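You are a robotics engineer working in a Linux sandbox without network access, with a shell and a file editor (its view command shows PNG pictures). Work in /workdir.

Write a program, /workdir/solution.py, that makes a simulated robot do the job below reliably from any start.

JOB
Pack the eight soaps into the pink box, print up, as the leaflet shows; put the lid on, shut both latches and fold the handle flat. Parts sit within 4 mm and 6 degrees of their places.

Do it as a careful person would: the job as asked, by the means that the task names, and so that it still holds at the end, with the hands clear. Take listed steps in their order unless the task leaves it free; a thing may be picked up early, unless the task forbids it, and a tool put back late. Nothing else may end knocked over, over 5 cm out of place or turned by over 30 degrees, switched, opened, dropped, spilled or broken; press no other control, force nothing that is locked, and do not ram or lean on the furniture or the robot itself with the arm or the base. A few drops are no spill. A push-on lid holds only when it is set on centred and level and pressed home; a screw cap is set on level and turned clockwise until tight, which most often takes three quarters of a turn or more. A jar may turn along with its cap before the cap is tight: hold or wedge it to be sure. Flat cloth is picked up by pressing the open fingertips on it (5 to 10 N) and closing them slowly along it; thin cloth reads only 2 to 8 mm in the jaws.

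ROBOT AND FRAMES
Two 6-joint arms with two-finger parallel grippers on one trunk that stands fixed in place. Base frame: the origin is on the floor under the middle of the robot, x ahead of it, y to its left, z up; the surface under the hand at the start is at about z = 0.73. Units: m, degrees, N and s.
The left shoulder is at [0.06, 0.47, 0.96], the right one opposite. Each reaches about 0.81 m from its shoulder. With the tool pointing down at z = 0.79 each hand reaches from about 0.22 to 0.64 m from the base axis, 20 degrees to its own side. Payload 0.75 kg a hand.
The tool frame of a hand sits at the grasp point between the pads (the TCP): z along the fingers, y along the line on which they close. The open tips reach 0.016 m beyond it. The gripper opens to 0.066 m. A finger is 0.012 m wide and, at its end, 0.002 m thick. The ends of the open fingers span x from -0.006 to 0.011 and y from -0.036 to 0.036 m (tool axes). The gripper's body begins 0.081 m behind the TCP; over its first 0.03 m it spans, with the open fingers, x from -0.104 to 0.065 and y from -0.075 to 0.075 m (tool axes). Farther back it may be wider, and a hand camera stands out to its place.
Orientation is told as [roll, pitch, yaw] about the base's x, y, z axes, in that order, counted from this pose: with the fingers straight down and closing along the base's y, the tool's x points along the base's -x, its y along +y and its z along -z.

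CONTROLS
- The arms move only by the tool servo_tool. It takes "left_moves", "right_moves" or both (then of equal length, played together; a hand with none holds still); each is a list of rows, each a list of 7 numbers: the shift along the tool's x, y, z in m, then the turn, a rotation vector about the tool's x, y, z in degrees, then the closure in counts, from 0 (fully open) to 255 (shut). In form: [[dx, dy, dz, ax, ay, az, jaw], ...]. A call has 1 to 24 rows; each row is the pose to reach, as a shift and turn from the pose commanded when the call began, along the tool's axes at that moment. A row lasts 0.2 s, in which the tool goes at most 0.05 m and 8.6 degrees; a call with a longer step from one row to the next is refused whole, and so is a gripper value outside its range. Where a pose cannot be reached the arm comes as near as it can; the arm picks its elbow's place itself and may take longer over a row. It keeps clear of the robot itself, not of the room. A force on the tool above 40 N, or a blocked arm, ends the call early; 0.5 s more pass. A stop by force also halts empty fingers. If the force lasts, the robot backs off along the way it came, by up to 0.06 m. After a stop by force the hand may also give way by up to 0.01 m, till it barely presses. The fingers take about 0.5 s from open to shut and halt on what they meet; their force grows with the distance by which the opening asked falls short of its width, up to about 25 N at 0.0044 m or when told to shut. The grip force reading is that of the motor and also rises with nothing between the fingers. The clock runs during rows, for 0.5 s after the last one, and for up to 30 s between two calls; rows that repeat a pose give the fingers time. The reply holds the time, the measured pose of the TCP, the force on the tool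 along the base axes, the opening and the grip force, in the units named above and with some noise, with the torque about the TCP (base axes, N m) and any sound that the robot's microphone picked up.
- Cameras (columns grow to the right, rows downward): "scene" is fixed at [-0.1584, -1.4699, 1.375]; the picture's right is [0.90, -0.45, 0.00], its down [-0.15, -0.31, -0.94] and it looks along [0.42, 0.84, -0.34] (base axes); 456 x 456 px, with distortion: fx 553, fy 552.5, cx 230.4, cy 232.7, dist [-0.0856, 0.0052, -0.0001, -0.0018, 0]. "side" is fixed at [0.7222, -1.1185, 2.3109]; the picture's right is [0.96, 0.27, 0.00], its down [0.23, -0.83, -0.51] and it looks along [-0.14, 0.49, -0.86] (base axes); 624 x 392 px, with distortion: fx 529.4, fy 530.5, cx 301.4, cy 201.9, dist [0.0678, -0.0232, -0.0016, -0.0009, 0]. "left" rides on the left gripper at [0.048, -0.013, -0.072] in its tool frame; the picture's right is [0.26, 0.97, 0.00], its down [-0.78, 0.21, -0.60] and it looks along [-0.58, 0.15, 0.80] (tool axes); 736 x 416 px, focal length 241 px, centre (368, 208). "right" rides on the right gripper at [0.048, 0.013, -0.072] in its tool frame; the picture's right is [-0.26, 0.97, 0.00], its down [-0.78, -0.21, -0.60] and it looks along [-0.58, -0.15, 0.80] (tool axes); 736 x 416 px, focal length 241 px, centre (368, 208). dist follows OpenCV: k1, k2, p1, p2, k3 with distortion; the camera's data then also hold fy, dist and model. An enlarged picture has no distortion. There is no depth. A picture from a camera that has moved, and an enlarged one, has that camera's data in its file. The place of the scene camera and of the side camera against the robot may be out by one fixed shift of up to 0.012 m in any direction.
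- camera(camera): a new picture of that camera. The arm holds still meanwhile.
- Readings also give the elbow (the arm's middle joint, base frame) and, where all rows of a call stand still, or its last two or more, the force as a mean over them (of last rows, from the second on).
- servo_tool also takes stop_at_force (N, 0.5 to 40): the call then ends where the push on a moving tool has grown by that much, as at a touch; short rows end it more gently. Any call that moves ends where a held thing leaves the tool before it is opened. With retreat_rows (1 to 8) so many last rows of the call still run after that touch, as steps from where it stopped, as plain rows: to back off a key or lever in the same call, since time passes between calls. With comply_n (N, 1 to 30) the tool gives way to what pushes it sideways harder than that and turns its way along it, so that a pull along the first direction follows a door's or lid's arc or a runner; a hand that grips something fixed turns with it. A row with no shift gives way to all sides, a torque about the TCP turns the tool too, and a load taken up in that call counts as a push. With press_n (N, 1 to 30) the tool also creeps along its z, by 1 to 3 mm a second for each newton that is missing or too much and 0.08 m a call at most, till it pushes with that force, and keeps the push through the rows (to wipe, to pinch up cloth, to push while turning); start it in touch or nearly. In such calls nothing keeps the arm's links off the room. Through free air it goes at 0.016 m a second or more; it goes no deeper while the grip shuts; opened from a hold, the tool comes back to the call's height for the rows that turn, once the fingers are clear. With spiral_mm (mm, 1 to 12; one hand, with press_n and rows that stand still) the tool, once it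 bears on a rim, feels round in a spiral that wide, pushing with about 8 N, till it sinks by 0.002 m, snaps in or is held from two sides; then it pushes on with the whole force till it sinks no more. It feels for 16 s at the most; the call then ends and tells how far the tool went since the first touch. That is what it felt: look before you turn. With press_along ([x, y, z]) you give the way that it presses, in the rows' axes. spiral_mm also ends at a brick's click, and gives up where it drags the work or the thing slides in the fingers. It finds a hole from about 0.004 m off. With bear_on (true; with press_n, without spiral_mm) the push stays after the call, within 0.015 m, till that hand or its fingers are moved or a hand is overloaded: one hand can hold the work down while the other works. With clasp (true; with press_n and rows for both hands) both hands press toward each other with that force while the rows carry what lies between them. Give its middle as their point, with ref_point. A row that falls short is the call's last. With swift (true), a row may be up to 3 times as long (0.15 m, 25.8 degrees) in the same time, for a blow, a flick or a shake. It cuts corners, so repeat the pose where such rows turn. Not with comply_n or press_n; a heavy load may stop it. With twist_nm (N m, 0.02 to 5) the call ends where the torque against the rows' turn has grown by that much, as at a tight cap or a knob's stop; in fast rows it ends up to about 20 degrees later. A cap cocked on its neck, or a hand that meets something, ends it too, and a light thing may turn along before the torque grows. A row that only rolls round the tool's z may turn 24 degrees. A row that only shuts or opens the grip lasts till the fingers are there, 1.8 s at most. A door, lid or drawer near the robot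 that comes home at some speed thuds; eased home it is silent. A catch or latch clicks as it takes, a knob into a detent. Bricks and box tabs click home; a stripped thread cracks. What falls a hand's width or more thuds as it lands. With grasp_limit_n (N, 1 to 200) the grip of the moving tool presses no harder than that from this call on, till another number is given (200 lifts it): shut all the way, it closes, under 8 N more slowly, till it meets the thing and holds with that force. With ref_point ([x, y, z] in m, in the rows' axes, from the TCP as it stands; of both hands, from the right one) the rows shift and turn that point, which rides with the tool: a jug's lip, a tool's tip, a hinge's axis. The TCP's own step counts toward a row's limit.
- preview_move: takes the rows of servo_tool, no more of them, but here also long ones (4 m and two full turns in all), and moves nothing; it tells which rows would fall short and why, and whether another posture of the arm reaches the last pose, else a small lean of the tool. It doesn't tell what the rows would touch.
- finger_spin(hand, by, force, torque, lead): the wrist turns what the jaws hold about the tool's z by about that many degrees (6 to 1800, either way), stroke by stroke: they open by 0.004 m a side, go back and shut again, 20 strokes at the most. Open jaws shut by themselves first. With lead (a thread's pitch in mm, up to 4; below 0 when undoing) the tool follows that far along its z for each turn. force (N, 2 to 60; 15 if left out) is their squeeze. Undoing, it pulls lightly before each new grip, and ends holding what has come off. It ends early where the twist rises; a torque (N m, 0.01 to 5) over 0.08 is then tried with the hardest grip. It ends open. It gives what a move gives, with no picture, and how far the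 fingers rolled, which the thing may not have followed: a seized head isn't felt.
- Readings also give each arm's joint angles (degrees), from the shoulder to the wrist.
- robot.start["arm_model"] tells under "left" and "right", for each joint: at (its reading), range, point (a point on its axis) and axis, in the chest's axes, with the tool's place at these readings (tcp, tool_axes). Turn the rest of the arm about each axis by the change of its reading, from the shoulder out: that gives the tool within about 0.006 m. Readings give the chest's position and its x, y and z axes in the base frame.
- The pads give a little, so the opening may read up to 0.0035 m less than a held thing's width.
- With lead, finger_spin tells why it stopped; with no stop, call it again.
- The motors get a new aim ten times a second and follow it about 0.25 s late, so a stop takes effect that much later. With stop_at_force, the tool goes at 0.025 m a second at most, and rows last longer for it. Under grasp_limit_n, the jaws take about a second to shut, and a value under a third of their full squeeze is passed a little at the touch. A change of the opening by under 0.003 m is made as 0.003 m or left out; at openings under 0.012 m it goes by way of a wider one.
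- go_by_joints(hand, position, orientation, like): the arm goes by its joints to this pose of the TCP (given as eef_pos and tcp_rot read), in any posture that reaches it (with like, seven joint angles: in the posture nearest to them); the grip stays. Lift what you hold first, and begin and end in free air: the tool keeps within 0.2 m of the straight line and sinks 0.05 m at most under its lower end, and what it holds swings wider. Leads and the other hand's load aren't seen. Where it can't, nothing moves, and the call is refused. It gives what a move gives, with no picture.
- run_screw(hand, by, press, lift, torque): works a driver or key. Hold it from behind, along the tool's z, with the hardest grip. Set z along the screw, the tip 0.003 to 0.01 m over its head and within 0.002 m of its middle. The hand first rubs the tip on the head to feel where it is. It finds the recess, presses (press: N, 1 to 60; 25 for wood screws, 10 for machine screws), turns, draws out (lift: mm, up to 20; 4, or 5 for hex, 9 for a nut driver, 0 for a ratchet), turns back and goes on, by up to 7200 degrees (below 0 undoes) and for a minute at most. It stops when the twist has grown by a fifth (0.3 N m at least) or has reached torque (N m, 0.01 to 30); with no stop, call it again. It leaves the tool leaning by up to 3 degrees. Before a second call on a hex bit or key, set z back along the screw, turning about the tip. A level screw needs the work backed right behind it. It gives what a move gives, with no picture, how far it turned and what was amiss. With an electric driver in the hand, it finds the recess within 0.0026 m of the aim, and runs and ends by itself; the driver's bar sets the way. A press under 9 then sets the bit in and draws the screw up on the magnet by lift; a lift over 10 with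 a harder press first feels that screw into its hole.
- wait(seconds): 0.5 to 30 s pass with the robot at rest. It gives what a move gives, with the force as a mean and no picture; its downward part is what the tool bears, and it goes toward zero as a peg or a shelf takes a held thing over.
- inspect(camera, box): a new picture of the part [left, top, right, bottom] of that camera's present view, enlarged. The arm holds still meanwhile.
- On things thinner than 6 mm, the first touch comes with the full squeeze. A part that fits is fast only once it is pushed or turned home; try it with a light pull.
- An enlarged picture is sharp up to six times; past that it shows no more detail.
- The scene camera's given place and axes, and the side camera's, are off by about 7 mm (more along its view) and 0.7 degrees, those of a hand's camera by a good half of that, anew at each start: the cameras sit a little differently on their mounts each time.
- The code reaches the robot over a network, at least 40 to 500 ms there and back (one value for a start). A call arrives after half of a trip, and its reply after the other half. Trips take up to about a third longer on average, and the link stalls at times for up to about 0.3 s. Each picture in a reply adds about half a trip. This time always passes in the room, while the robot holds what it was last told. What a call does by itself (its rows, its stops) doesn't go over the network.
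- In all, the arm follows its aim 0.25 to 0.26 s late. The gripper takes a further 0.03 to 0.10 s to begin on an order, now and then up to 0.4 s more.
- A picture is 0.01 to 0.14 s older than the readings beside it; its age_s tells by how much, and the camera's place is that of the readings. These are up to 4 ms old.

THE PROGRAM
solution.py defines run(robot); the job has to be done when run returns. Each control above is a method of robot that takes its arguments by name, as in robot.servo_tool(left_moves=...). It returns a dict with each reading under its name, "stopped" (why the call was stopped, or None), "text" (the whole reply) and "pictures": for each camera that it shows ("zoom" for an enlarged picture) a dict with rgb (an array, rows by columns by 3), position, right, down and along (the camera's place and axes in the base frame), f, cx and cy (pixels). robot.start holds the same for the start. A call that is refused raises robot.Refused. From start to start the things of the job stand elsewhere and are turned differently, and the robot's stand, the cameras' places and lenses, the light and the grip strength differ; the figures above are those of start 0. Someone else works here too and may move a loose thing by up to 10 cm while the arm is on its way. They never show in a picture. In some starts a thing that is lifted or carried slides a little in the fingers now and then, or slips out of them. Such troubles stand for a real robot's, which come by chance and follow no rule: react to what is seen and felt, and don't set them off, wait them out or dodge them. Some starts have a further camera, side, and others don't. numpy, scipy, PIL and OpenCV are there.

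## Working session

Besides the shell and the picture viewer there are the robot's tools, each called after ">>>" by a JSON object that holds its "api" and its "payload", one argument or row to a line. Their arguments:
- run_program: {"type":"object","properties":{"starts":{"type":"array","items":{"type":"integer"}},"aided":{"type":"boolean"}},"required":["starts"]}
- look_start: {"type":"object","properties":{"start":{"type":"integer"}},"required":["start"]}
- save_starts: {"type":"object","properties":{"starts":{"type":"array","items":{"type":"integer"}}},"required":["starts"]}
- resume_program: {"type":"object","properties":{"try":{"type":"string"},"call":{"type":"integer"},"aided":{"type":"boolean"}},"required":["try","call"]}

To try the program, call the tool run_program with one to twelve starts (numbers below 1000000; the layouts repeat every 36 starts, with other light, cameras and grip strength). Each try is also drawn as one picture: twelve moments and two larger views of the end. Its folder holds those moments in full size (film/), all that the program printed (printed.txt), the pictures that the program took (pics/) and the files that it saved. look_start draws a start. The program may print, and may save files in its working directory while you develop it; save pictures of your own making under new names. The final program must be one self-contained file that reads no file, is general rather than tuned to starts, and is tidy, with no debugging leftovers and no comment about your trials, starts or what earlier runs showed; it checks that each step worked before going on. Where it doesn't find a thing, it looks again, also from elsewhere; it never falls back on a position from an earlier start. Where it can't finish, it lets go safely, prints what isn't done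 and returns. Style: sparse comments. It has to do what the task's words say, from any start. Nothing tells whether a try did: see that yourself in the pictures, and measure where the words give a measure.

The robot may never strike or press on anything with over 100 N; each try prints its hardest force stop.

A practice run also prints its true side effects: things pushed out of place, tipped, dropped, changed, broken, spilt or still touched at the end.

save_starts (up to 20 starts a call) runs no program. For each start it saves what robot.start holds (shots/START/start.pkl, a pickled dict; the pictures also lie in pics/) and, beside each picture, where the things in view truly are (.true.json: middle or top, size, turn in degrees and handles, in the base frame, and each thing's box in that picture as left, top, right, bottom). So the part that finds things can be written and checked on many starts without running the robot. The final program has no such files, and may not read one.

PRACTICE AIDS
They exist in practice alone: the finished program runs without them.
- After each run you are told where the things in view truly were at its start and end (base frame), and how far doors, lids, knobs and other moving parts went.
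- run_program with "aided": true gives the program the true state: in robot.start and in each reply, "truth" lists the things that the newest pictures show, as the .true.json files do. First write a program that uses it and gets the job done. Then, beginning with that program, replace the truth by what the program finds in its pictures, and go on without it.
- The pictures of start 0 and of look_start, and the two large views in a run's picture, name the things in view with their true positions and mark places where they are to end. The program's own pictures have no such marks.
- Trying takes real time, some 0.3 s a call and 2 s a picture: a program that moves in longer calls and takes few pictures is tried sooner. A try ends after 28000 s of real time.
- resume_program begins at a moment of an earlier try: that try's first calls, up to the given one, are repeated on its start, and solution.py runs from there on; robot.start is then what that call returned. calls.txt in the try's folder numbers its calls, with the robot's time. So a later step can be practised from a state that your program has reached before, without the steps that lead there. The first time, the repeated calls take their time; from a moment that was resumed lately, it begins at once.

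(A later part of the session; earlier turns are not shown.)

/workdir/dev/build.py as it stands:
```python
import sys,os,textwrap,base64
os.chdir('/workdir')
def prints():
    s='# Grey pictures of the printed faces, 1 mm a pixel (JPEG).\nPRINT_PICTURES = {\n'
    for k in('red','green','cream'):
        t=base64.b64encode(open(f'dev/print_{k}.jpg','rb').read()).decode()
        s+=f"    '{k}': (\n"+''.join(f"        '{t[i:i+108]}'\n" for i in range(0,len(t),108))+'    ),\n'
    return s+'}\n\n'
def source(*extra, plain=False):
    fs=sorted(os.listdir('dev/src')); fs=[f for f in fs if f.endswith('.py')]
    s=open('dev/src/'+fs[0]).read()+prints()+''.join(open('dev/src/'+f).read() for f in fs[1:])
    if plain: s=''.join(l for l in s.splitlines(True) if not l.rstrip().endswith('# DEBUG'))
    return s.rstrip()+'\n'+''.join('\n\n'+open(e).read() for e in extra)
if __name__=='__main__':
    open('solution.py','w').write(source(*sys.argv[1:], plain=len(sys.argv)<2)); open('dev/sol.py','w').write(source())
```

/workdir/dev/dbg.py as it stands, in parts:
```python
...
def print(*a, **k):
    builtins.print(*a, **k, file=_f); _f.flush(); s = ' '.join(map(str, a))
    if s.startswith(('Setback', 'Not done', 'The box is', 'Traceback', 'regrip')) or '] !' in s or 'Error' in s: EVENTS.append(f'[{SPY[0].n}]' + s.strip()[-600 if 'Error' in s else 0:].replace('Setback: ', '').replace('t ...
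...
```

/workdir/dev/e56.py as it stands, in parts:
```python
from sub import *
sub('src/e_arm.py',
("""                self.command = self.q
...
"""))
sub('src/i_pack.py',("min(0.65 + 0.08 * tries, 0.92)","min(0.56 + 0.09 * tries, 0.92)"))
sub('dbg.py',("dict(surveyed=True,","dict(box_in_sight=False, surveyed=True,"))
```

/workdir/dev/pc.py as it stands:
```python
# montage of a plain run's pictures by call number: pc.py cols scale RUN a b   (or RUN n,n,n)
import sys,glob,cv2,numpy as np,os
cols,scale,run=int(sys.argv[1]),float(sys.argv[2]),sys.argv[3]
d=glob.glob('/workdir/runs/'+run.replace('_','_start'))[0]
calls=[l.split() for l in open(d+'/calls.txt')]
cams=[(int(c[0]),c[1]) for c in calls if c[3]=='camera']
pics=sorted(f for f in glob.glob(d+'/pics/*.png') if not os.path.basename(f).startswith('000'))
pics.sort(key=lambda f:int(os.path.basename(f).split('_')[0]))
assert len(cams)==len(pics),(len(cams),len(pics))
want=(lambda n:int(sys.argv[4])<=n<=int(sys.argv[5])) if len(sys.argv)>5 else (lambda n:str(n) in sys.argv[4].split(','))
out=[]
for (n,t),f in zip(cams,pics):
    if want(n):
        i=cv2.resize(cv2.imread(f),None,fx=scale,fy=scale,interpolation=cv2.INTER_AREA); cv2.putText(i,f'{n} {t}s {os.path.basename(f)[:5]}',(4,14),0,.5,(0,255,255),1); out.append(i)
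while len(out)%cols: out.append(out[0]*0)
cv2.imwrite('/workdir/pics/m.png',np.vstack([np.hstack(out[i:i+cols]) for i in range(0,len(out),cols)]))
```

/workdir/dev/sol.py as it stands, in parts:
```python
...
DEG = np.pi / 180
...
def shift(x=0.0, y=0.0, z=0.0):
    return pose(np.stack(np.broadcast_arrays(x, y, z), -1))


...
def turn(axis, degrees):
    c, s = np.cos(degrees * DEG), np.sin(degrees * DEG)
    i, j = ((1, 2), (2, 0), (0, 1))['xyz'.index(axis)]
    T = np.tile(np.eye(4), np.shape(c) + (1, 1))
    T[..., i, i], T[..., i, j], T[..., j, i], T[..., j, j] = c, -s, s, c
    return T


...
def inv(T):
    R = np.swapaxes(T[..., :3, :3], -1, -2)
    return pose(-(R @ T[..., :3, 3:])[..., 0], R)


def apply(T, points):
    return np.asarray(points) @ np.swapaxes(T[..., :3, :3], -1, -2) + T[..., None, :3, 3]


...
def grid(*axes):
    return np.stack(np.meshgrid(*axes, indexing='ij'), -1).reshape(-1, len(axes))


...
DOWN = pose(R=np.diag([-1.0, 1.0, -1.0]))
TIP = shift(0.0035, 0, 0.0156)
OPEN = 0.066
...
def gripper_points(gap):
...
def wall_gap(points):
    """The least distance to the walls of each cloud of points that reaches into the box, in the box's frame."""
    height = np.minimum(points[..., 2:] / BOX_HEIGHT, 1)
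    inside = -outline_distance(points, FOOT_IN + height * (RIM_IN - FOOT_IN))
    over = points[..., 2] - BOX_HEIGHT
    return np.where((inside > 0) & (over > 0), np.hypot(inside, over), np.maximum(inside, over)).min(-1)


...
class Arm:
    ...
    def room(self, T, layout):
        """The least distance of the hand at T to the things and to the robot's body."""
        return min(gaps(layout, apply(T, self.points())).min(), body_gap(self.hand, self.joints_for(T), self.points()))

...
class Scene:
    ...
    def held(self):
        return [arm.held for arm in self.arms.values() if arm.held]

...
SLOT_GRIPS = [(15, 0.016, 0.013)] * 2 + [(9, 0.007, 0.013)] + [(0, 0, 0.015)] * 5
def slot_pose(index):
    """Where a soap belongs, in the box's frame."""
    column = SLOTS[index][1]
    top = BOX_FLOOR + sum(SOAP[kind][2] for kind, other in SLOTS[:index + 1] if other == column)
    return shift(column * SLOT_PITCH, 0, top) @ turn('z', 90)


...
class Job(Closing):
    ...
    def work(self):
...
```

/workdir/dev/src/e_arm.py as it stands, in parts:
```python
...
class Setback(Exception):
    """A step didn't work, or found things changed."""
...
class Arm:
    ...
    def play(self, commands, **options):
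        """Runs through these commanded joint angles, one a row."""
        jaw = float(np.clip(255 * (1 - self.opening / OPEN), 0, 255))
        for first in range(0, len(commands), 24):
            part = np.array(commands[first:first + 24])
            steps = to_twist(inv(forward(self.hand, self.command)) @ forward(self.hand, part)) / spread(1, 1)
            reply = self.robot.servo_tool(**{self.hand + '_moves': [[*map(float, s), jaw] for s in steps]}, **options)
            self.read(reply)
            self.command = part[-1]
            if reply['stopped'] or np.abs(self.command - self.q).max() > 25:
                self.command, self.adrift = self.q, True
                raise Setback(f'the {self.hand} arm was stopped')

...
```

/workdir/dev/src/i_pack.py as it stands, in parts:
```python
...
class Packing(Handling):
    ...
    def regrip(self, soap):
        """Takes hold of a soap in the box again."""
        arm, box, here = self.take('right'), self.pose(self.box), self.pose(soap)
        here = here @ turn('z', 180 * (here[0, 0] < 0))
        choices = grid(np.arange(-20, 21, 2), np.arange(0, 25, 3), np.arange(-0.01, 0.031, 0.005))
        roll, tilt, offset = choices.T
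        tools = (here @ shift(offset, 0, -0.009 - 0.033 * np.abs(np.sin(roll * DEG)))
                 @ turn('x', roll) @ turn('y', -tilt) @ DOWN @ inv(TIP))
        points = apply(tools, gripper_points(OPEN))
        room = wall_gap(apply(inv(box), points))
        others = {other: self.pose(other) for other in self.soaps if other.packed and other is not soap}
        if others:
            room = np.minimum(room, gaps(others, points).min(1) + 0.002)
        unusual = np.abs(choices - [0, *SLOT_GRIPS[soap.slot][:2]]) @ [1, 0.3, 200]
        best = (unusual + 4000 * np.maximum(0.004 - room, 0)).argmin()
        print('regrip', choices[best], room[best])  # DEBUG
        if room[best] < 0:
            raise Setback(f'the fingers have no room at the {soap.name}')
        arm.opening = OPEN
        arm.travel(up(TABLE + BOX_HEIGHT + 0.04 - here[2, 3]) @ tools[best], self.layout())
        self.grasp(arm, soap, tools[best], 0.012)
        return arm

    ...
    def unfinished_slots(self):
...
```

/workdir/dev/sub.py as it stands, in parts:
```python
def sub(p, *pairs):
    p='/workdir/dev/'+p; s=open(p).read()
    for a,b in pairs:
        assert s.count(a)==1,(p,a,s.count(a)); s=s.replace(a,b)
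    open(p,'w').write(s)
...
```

View /workdir/pics/m.png

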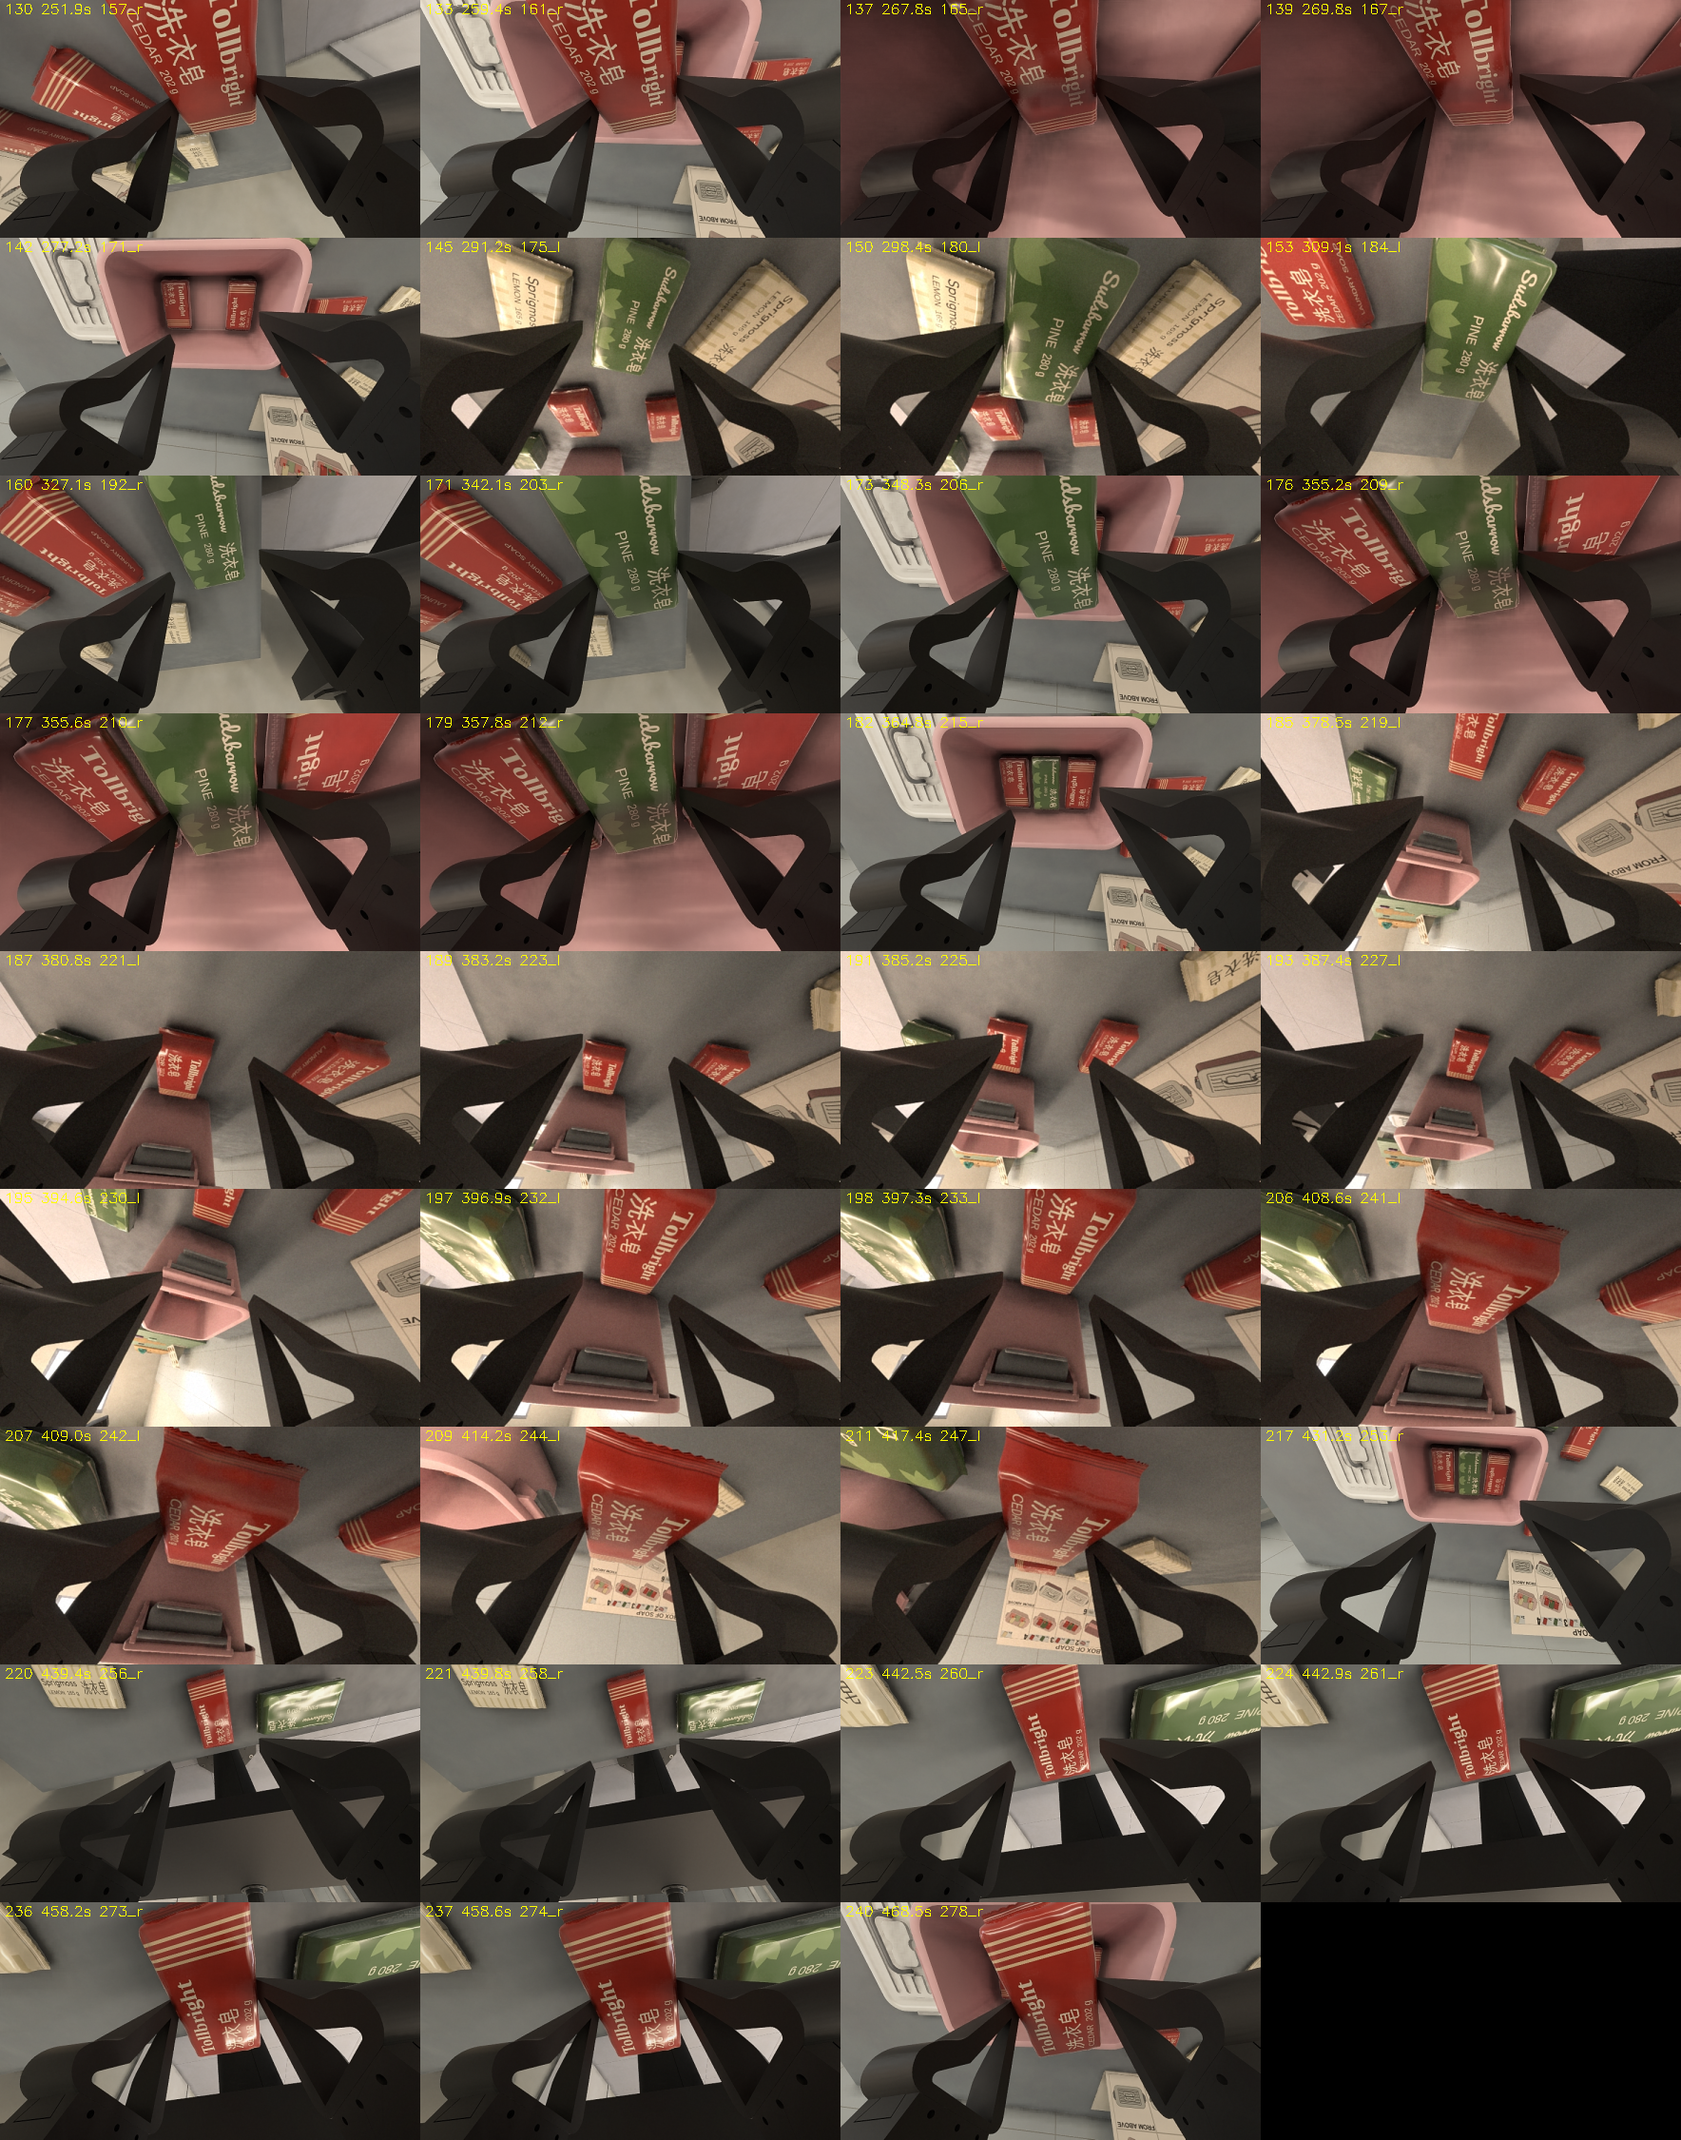

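```bash
cd /workdir/dev; python pc.py 3 0.75 038_1008 55 87; awk '$1>=53 && $1<=87 {printf "%s:%s:%s ", $1,$2,substr($4,1,1)}' ../runs/038_start1008/calls.txt; grep -h "regrip" -A12 ../runs/03[457]*/log.txt | grep -E "regrip|placing|PACKED" | head -150
```

```text
53:102.2:c 54:108.2:s 55:109.4:s 56:109.7:c 57:115.3:s 58:116.5:s 59:117.7:s 60:118.0:c 61:119.7:s 62:120.1:c 63:124.9:s 64:127.1:s 65:127.3:c 66:130.0:s 67:133.0:s 68:134.4:s 69:136.0:s 70:137.8:s 71:138.1:c 72:140.5:s 73:141.7:s 74:142.9:s 75:144.1:s 76:145.2:s 77:146.4:s 78:147.7:s 79:147.9:c 80:149.7:s 81:150.0:c 82:154.4:s 83:156.6:s 84:156.9:c 85:169.6:s 86:174.1:s 87:174.3:c regrip [ 0.    15.     0.015] 0.007447034445326933
placing [11. -2.] 0.0048
PACKED 0 [-1.   0.2] 1.0 true (array([-1.2, -0.2, -0.5]), np.float64(1.0))
regrip [ 0.    15.     0.015] 0.005758761053108491
placing [-11.  -2.] 0.006
placing [-11.   0.] 0.0063
PACKED 0 [0.5 0.4] 2.0 true (array([ 0.8, -0.4, -0.5]), np.float64(2.0))
regrip [ 0.   15.    0.02] 0.008609533811056752
placing [11.  0.] 0.005
PACKED 0 [ 0.4 -0.7] -0.6 true (array([-0.2, -0.3, -0.5]), np.float64(-1.0))
regrip [ 0.    15.     0.015] 0.005881560184338358
placing [-10.   0.] 0.0041
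PACKED 0 [1.7 0.2] 0.6 true (array([ 3. , -1. , -0.5]), np.float64(0.0))
regrip [ 0.    15.     0.015] 0.006864346012187189
placing [12.  0.] 0.0042
PACKED 0 [0.1 0.3] 0.5 true (array([ 0.3,  0. , -0.5]), np.float64(0.0))
regrip [12.   18.    0.02] 0.0022121219765818545
placing [1. 0.] 0.0037
PACKED 1 [-0.9 -0.1] -0.6 true (array([-1.3,  0.2, -0.5]), np.float64(-1.0))
regrip [ 0.    15.     0.015] 0.00499569970959271
placing [11.  0.] 0.0047
PACKED 0 [ 0.5 -0.8] -0.5 true (array([ 0.7, -1.4, -0.5]), np.float64(0.0))
regrip [ 0.    15.     0.015] 0.008443730294951796
placing [-11.   0.] 0.005
PACKED 0 [3.2 1. ] 1.0 true (array([ 3.7,  0.6, -0.5]), np.float64(0.0))
regrip [12.   18.    0.02] 0.0026041991126888042
placing [0. 0.] 0.0008
PACKED 0 [0.7 0.4] -0.3 true (array([ 1.6,  0. , -0.5]), np.float64(-1.0))
regrip [ 0.    15.     0.015] 0.006465041494762042
placing [-10.   0.] 0.0048
PACKED 0 [ 1.5 -0.1] 0.7 true (array([ 2.1, -0.5, -0.5]), np.float64(0.0))
regrip [0. 0. 0.] 0.006902383282050514
placing [0. 0.] 0.0048
PACKED 7 [0.5 1.5] 0.1 true (array([0.2, 2.1, 0. ]), np.float64(0.0))
regrip [ 0.   15.    0.02] 0.0065260857758282775
placing [11.  0.] 0.0048
PACKED 0 [ 1.7 -0.7] 0.4 true (array([ 1.7,  0. , -0.5]), np.float64(0.0))
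regrip [ 0.    15.     0.015] 0.005208035145356865
placing [-10.   0.] 0.0034
PACKED 0 [ 0.8 -1.8] -0.1 true (array([ 1.3, -2.7, -0.5]), np.float64(0.0))
regrip [ 0.    15.     0.015] 0.004076699434356207
placing [-10.   0.] 0.0037
PACKED 0 [0.1 0.9] 0.7 true (array([ 0.8,  0. , -0.5]), np.float64(0.0))
regrip [ 0.    15.     0.015] 0.005421774061696999
placing [-10.   0.] 0.0041
PACKED 0 [ 1.6 -0.2] 0.6 true (array([ 1.8, -0.6, -0.5]), np.float64(1.0))
regrip [ 0.    15.     0.015] 0.010844794628036142
placing [11.  0.] 0.0059
PACKED 0 [ 3.1 -1.2] -1.1 true (array([ 3.8, -0.8, -0.5]), np.float64(-2.0))
regrip [12.   18.    0.02] 0.002714108545367383
placing [ 2. -4.] 0.0056
placing [ 4. -4.] 0.0058
PACKED 0 [3.2 1.5] 2.3 true (array([ 4.2,  2.1, -0.5]), np.float64(2.0))
regrip [12.   18.    0.02] 0.002666886863222806
placing [ 1. -4.] 0.0051
PACKED 0 [2.1 0.2] -0.9 true (array([ 2.9,  0.3, -0.5]), np.float64(-2.0))
regrip [2. 0. 0.] 0.005410953293223636
placing [-1.  0.] 0.0047
PACKED 3 [ 0.9 -0.4] 0.0 true (array([ 1.8, -0.6, -0.5]), np.float64(-1.0))
regrip [ 0.    15.     0.015] 0.00532950349835995
placing [11.  0.] 0.0047
PACKED 0 [-0.1 -1. ] 0.3 true (array([-0.4, -0.4, -0.5]), np.float64(1.0))
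regrip [-14.    21.     0.03] 0.0029283104982899266
placing [-4.  0.] 0.0031
PACKED 1 [-0.8 -0.5] -1.0 true (array([-0.6,  0.5, -0.5]), np.float64(-1.0))
regrip [ 0.   15.    0.02] 0.008212111356563495
placing [-11.   0.] 0.0057
PACKED 0 [-0.2 -2.1] 0.4 true (array([ 1.2, -3. , -0.5]), np.float64(0.0))
regrip [ 0.   15.    0.02] 0.007269856818810677
placing [11.  0.] 0.0045
PACKED 0 [ 0.7 -0.9] 0.1 true (array([ 0.7, -0.9, -0.5]), np.float64(0.0))
regrip [ 0.   15.    0.02] 0.00798744947861671
placing [-11.   0.] 0.006
PACKED 0 [0.4 2.4] 0.1 true (array([ 0.7,  2. , -0.5]), np.float64(0.0))
regrip [14.   21.    0.03] 0.0029283104982899266
placing [-3.  0.] 0.0044
PACKED 0 [0.6 1.4] 2.3 true (array([ 0.7,  1. , -0.5]), np.float64(2.0))
regrip [ 0.    15.     0.015] 0.004236003471207256
placing [-10.   0.] 0.0028
PACKED 0 [0.6 0.4] -0.7 true (array([-0.5,  0.4, -0.5]), np.float64(0.0))
regrip [0. 0. 0.] 0.006758890604404894
placing [0. 0.] 0.0049
PACKED 7 [1.  0.1] 0.1 true (array([1.6, 0.4, 0. ]), np.float64(1.0))
regrip [ 0.   15.    0.02] 0.008567268971020642
placing [11.  0.] 0.0053
PACKED 0 [-0.9 -0.5] -0.9 true (array([-0.5, -1.4, -0.5]), np.float64(-1.0))
regrip [ 0.    15.     0.015] 0.007525843586749487
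placing [11.  0.] 0.0044
PACKED 0 [1.  0.6] 0.8 true (array([ 1.1, -0.3, -0.5]), np.float64(0.0))
regrip [ 0.   15.    0.02] 0.008690472233888996
placing [11.  0.] 0.0051
PACKED 0 [ 0.1 -0.9] -0.2 true (array([ 0.7, -1.4, -0.5]), np.float64(0.0))
regrip [ 0.    15.     0.015] 0.004082432120464302
placing [11.  0.] 0.0055
PACKED 0 [0.3 1.1] 0.1 true (array([-0. ,  0.7, -0.5]), np.float64(0.0))
regrip [ 0.    15.     0.015] 0.004393005215383355
placing [-10.   0.] 0.0035
PACKED 0 [0.6 1.2] 1.1 true (array([ 1. ,  0.6, -0.5]), np.float64(1.0))
regrip [ 0.    15.     0.015] 0.006810801627627344
placing [-11.   0.] 0.0052
PACKED 0 [0.7 0.5] -0.2 true (array([ 1. ,  0.6, -0.5]), np.float64(0.0))
regrip [ 0.   15.    0.02] 0.008089101274721705
placing [11.  0.] 0.0059
PACKED 0 [-2.   0.2] 0.4 true (array([-1.4, -0.3, -0.5]), np.float64(0.0))
regrip [-6.  0.  0.] 0.0046505006768848
placing [0. 0.] 0.0059
PACKED 4 [0.7 1.1] -0.2 true (array([ 0.5,  1.4, -0.5]), np.float64(-1.0))
regrip [ 0.    15.     0.015] 0.00575051760643272
placing [11.  0.] 0.0061
PACKED 0 [-0.4 -0.2] -0.4 true (array([-1.2, -0.2, -0.5]), np.float64(0.0))
regrip [ 0.    15.     0.015] 0.007555315462132645
placing [-11.   0.] 0.0043
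PACKED 0 [0.1 0.4] 0.5 true (array([ 1. ,  0.6, -0.5]), np.float64(0.0))
regrip [ 0.    15.     0.015] 0.0042376218185397885
placing [-11.  -2.] 0.0045
PACKED 0 [-1.4  1.2] -0.5 true (array([-2. ,  1. , -0.5]), np.float64(0.0))
regrip [ 0.    15.     0.015] 0.0054247098804377225
placing [-10.   0.] 0.0041
PACKED 0 [ 1.3 -1.6] 0.3 true (array([ 0.7, -2.1, -0.5]), np.float64(0.0))
regrip [ 0.   15.    0.02] 0.0071168982695308525
placing [10.  0.] 0.0044
PACKED 0 [ 0.7 -1.6] 0.7 true (array([ 1.5, -2.5, -0.5]), np.float64(0.0))
regrip [-14.    21.     0.03] 0.001325098469213526
placing [1. 0.] 0.0049
placing [1. 0.] 0.0043
PACKED 1 [ 0.8 -0.9] 1.7 true (array([ 0. , -0.7, -0.5]), np.float64(1.0))
regrip [ 0.   15.    0.02] 0.006506448857437258
placing [10.  0.] 0.0052
PACKED 0 [0.2 1.3] 0.3 true (array([ 0.2,  0.8, -0.5]), np.float64(0.0))
regrip [-14.    21.     0.03] 0.0023981279379230447
placing [-4.  0.] 0.0033
PACKED 1 [-0.6  0.2] 0.5 true (array([-0.9,  1.3, -0.5]), np.float64(0.0))
regrip [ 0.    15.     0.015] 0.006730713619488321
placing [10.  0.] 0.005
PACKED 0 [-0.9  0.8] -0.3 true (array([-1. ,  0.8, -0.5]), np.float64(0.0))
regrip [ 0.   15.    0.02] 0.0070263609623751055
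placing [10.  0.] 0.0044
PACKED 0 [1.1 1. ] -0.3 true (array([ 1.6,  1.2, -0.5]), np.float64(-1.0))
regrip [ 0.    15.     0.015] 0.004645475156820261
placing [10.  0.] 0.0048
PACKED 0 [-1.1 -1.3] -1.9 true (array([-1.5, -1.3, -0.5]), np.float64(-2.0))
```

View /workdir/pics/m.png

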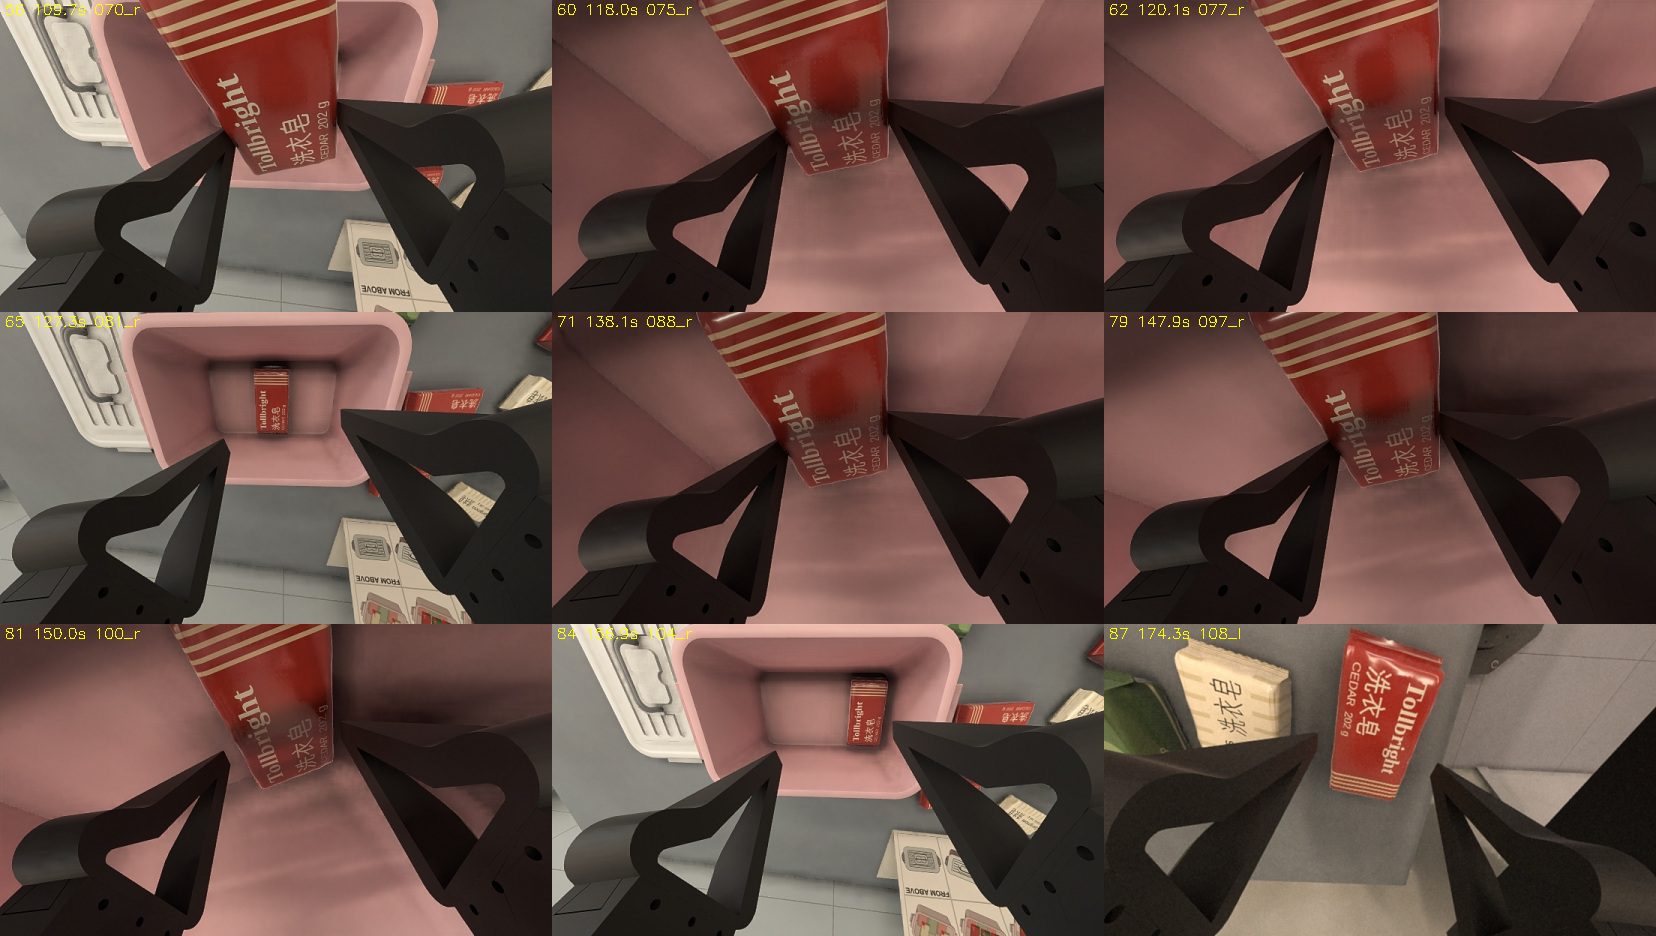

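```bash
cd /workdir/dev; cat > t86.py <<'E'
from sol import *
np.set_printoptions(suppress=True,precision=4,linewidth=160)
G=gripper_points(OPEN)
for index in (0,3,6):
  for out in (0,2,4,5,6,8,10,12):
    res=[]
    for across,yaw in ((0,0),(3,0),(-3,0),(0,4),(0,-4)):
      for wide in (0,1):
        here=shift(-out/1000,across/1000)@slot_pose(index)@turn('z',yaw)
        choices = grid(np.arange(-20, 21, 2), np.arange(0, 25, 3), np.arange(-0.01, 0.031, 0.005)) if not wide else grid(np.arange(-30, 31, 2), np.arange(0, 31, 3), np.arange(-0.01, 0.036, 0.005))
        roll, tilt, offset = choices.T
        tools = (here @ shift(offset, 0, -0.009 - 0.033 * np.abs(np.sin(roll * DEG))) @ turn('x', roll) @ turn('y', -tilt) @ DOWN @ inv(TIP))
        pts=apply(tools,G); room=wall_gap(pts); b=room.argmax()
        k=wall_gap(pts[b][:,None]).argmin()
        res.append(f'{room[b]*1000:.1f}'+(f' {choices[b]} {G[k].round(3)}' if across==0 and yaw==0 else ''))
    print(index,out,' | '.join(res))
E
python t86.py
```

```text
0 0 2.9 [14.   21.    0.03] [-0.102 -0.022 -0.095] | 4.6 [14.    24.     0.035] [ 0.065 -0.016 -0.114] | 2.9 | 4.9 | 2.7 | 2.9 | 3.7 | 5.7 | 2.7 | 2.9
0 2 2.9 [14.   21.    0.03] [-0.102 -0.022 -0.095] | 2.9 [14.   21.    0.03] [-0.102 -0.022 -0.095] | 2.9 | 2.9 | 2.3 | 2.9 | 2.9 | 4.0 | 2.7 | 2.9
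0 4 1.8 [14.   21.    0.03] [ 0.018  0.075 -0.074] | 2.6 [16.    24.     0.035] [-0.102 -0.022 -0.095] | 2.2 | 2.6 | 1.8 | 1.8 | 2.9 | 2.9 | 0.8 | 1.5
0 5 0.8 [14.   21.    0.03] [ 0.018  0.075 -0.074] | 2.6 [16.    24.     0.035] [-0.102 -0.022 -0.095] | 2.2 | 2.6 | 0.8 | 1.2 | 2.1 | 2.6 | -0.2 | 1.5
0 6 -0.0 [16.    21.     0.025] [ 0.065 -0.016 -0.114] | 2.2 [16.    24.     0.035] [ 0.018  0.075 -0.074] | 2.2 | 2.2 | -0.2 | 1.2 | 1.4 | 2.6 | -0.2 | 1.3
0 8 -0.0 [16.    21.     0.025] [ 0.065 -0.016 -0.114] | 0.2 [16.    24.     0.035] [ 0.018  0.075 -0.074] | 0.2 | 1.4 | -0.2 | 0.7 | 1.3 | 1.4 | -0.2 | 1.0
0 10 -0.4 [18.    21.     0.025] [ 0.065 -0.016 -0.114] | -0.4 [18.    21.     0.025] [ 0.065 -0.016 -0.114] | -0.3 | 1.1 | -0.7 | 0.7 | -0.2 | 0.7 | -0.4 | 0.5
0 12 -0.4 [18.    21.     0.025] [ 0.065 -0.016 -0.114] | -0.4 [18.    21.     0.025] [ 0.065 -0.016 -0.114] | -0.8 | 0.7 | -2.0 | 0.2 | -0.8 | -0.5 | -0.6 | 0.4
3 0 18.6 [20.   15.    0.03] [0.008 0.035 0.016] | 18.9 [22.    18.     0.035] [0.008 0.035 0.016] | 18.6 | 18.9 | 18.3 | 18.6 | 17.7 | 17.7 | 19.4 | 20.8
3 2 16.7 [20.   12.    0.02] [0.008 0.035 0.016] | 17.3 [24.    18.     0.035] [0.008 0.035 0.016] | 16.7 | 17.3 | 16.7 | 17.0 | 16.1 | 16.1 | 17.8 | 18.8
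3 4 14.7 [20.   12.    0.02] [0.008 0.035 0.016] | 15.3 [24.    18.     0.035] [0.008 0.035 0.016] | 14.7 | 15.7 | 14.7 | 15.3 | 14.1 | 14.4 | 16.6 | 17.2
3 5 13.7 [20.    9.    0.01] [-0.102 -0.022 -0.095] | 14.5 [24.    15.     0.025] [0.008 0.035 0.016] | 13.7 | 14.7 | 13.7 | 14.5 | 13.5 | 13.5 | 15.6 | 16.2
3 6 12.8 [20.    9.    0.01] [0.008 0.035 0.016] | 13.8 [26.    18.     0.035] [0.008 0.035 0.016] | 12.8 | 13.8 | 12.8 | 13.8 | 12.8 | 12.8 | 14.6 | 15.2
3 8 10.8 [20.    9.    0.01] [0.008 0.035 0.016] | 12.2 [28.    21.     0.035] [0.008 0.035 0.016] | 10.8 | 12.2 | 10.8 | 11.8 | 10.8 | 10.9 | 12.7 | 14.1
3 10 8.9 [20.  6.  0.] [0.008 0.035 0.016] | 10.2 [28.    21.     0.035] [0.008 0.035 0.016] | 8.9 | 10.2 | 8.9 | 10.2 | 9.1 | 9.3 | 10.7 | 12.1
3 12 6.9 [20.  6.  0.] [0.008 0.035 0.016] | 8.8 [30.    21.     0.035] [0.008 0.035 0.016] | 6.9 | 8.8 | 6.9 | 8.8 | 7.5 | 7.6 | 8.8 | 10.2
6 0 23.4 [20.    0.   -0.01] [-0.001  0.035  0.016] | 25.6 [30.    9.    0.02] [0.008 0.035 0.016] | 23.4 | 25.6 | 23.4 | 25.6 | 23.8 | 24.9 | 25.1 | 27.7
6 2 21.4 [20.    0.   -0.01] [-0.001  0.035  0.016] | 23.6 [30.    9.    0.02] [0.008 0.035 0.016] | 21.4 | 23.6 | 21.4 | 23.6 | 21.9 | 22.9 | 23.3 | 25.7
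6 4 19.4 [20.    0.   -0.01] [-0.001  0.035  0.016] | 21.7 [30.    6.    0.01] [-0.102 -0.022 -0.095] | 19.4 | 21.7 | 19.4 | 21.7 | 20.0 | 21.7 | 21.3 | 23.8
6 5 18.4 [20.    0.   -0.01] [-0.001  0.035  0.016] | 20.8 [30.    6.    0.01] [0.008 0.035 0.016] | 18.4 | 20.8 | 18.4 | 20.8 | 19.0 | 20.7 | 20.3 | 22.8
6 6 17.4 [20.    0.   -0.01] [-0.001  0.035  0.016] | 19.8 [30.    6.    0.01] [0.008 0.035 0.016] | 17.4 | 19.8 | 17.4 | 19.8 | 18.0 | 19.7 | 19.3 | 21.8
6 8 15.4 [20.    0.   -0.01] [-0.001  0.035  0.016] | 17.8 [30.    6.    0.01] [0.008 0.035 0.016] | 15.4 | 17.8 | 15.4 | 17.8 | 16.1 | 17.7 | 17.3 | 20.0
6 10 13.4 [20.    0.   -0.01] [-0.001  0.035  0.016] | 15.9 [30.  3.  0.] [0.008 0.035 0.016] | 13.4 | 15.9 | 13.4 | 15.9 | 14.1 | 16.3 | 15.3 | 18.0
6 12 11.4 [20.    0.   -0.01] [-0.001  0.035  0.016] | 13.9 [30.  3.  0.] [0.008 0.035 0.016] | 11.4 | 13.9 | 11.4 | 13.9 | 12.1 | 14.3 | 13.3 | 16.1
```

```bash
cd /workdir/runs; for r in 028 029 034 035 037; do echo "$r: $(for d in ${r}_*; do grep -c "arm was stopped" $d/log.txt; done | tr '\n' ' ')"; done; grep -h "\] !" 03[457]*/log.txt | sed 's/^ *\[[0-9]*\] ! //' | sed 's/[0-9.-]\+/N/g' | sort | uniq -c | sort -rn | head -20
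```

```text
028: 1 0 0 3 1 2 0 0 1 2 0 1 
029: 0 2 0 0 0 0 1 0 5 0 0 1 
034: 0 0 1 0 0 0 0 1 0 0 0 0 
035: 0 0 0 0 1 0 0 0 0 0 0 0 
037: 2 1 1 0 1 0 1 0 1 0 0 1 
     62 heard: click
      5 stopped in row N (left hand): the held thing left the tool; the commanded pose is now the measured one
      4 heard: thud
      3 stopped in row N (right hand): the held thing left the tool; the commanded pose is now the measured one
      2 stopped in row N (left hand): the force on the tool passed its limit at N N (the readings are from after the stop); the commanded pose is now the measured one
      2 right hand out of reach, approached as far as the arm can: row N (row N: the arm would meet the robot's body; short by N m and N degrees)
      1 stopped in row N (right hand): the force on the tool passed its limit at N N (the readings are from after the stop); the commanded pose is now the measured one
```

```bash
cd /workdir/dev; cat > t86.py <<'E'
from sol import *
np.set_printoptions(suppress=True,precision=4,linewidth=160)
G=gripper_points(OPEN)
index=0
for out in (-6,-3,0,3,5,7,9,11):
    res=[]
    for across,yaw in ((0,0),(3,0),(-3,0),(0,4),(0,-4)):
        here=shift(-out/1000,across/1000)@slot_pose(index)@turn('z',yaw)
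        choices = grid(np.arange(-22, 23), np.arange(0, 28, 1.5), np.arange(-0.009, 0.034, 0.003))
        roll, tilt, offset = choices.T
        tools = (here @ shift(offset, 0, -0.009 - 0.033 * np.abs(np.sin(roll * DEG))) @ turn('x', roll) @ turn('y', -tilt) @ DOWN @ inv(TIP))
        pts=apply(tools,G); room=wall_gap(pts)
        unusual = np.abs(choices - [0, *SLOT_GRIPS[0][:2]]) @ [1, 0.3, 200]
        b = (unusual + 4000 * np.maximum(0.004 - room, 0)).argmin()
        res.append(f'{room[b]*1000:.1f} ({room.max()*1000:.1f}) {choices[b]}')
    print(index,out,' | '.join(res))
E
time python t86.py; cat r7.py
```

```text
0 -6 4.5 (6.8) [ 9.    16.5    0.021] | 4.5 (7.4) [ 9.    16.5    0.018] | 4.5 (5.8) [ 9.    16.5    0.024] | 4.2 (7.3) [ 8.    15.     0.015] | 3.3 (6.0) [ 9.    15.     0.018]
0 -3 4.1 (5.6) [11.    18.     0.024] | 4.1 (5.9) [11.    18.     0.021] | 4.1 (5.4) [11.    18.     0.027] | 3.8 (6.2) [10.    16.5    0.018] | 3.9 (4.7) [11.   18.    0.03]
0 0 4.1 (4.4) [13.   21.    0.03] | 4.1 (4.9) [13.    21.     0.027] | 4.1 (4.1) [13.    21.     0.033] | 4.0 (4.8) [12.    19.5    0.024] | 3.4 (3.4) [13.    21.     0.033]
0 3 2.8 (2.8) [14.   21.    0.03] | 2.8 (3.5) [14.    21.     0.027] | 2.8 (2.8) [14.    21.     0.033] | 3.7 (4.2) [14.   22.5   0.03] | 2.6 (2.6) [15.    22.5    0.033]
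0 5 2.0 (2.2) [15.   22.5   0.03] | 2.0 (2.6) [15.    22.5    0.027] | 2.0 (2.0) [15.    22.5    0.033] | 2.8 (2.8) [15.   22.5   0.03] | 1.4 (1.4) [15.   21.    0.03]
0 7 1.2 (1.2) [16.   22.5   0.03] | 2.2 (2.2) [17.    25.5    0.033] | 1.2 (1.2) [16.    22.5    0.033] | 2.5 (2.5) [16.    24.     0.033] | -1.0 (0.8) [14.    15.     0.015]
0 9 0.9 (0.9) [17.    24.     0.033] | 0.9 (0.9) [17.   24.    0.03] | -1.1 (-0.2) [15.    16.5    0.018] | 1.2 (1.4) [16.    22.5    0.027] | -0.8 (0.5) [16.    15.     0.015]
0 11 -1.0 (-0.3) [16.    18.     0.018] | -1.0 (0.4) [16.    18.     0.015] | -1.3 (-0.6) [16.    16.5    0.018] | -0.2 (0.0) [16.    21.     0.024] | -1.1 (0.4) [17.    15.     0.015]
@guarded
def run(robot):
    job = resumed(robot, '/workdir/runs/029_start222/s98.pkl')
    for _ in range(3):
        if len(job.filled) < 2: job.attempt(job.pack_next) or job.recover()
real	0m7.002s
user	0m6.695s
sys	0m0.500s
```

```bash
cd /workdir/dev; cat > /tmp/e2.py <<'E'
import sys; sys.path.insert(0,'/workdir/dev')
from sub import *
sub('src/i_pack.py',("grid(np.arange(-20, 21, 2), np.arange(0, 25, 3), np.arange(-0.01, 0.031, 0.005))","grid(np.arange(-22, 23), np.arange(0, 28, 1.5), np.arange(-0.009, 0.034, 0.003))"),
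("""        if room[best] < 0:
            raise Setback(f'the fingers have no room""","""        if room[best] < -0.002:
            raise Setback(f'the fingers have no room"""))
sub('src/e_arm.py',("""                raise Setback(f'the {self.hand} arm was stopped')""","""                raise Setback(f'the {self.hand} arm was stopped: {reply["stopped"] or "it lags behind"}')"""))
E
python /tmp/e2.py; cat > r8.py <<'E'
_set_in = Packing.set_in
RNG = np.random.default_rng()
DONE = set()
def set_in(self, arm, slot):
    index = arm.held.slot
    if index < 2 and abs(slot[0, 3]) > 0.01 and index not in DONE:
        DONE.add(index)
        slot = shift(np.sign(slot[0, 3]) * RNG.uniform(0.004, 0.008), RNG.uniform(-0.002, 0.002)) @ slot @ turn('z', RNG.uniform(-2, 2))
        print('FORCED', slot[:2, 3].round(4))
    _set_in(self, arm, slot)
Packing.set_in = set_in
_steps = Job.steps
Job.steps = lambda self: _steps(self)[:2] + (('packing', self.unfinished_slots()[0] < 2, self.pack_next),)
@guarded
def run(robot):
    Job(robot).work()
E
cd ..; python dev/build.py dev/dbg.py dev/r8.py
```

```text
(no output)
```

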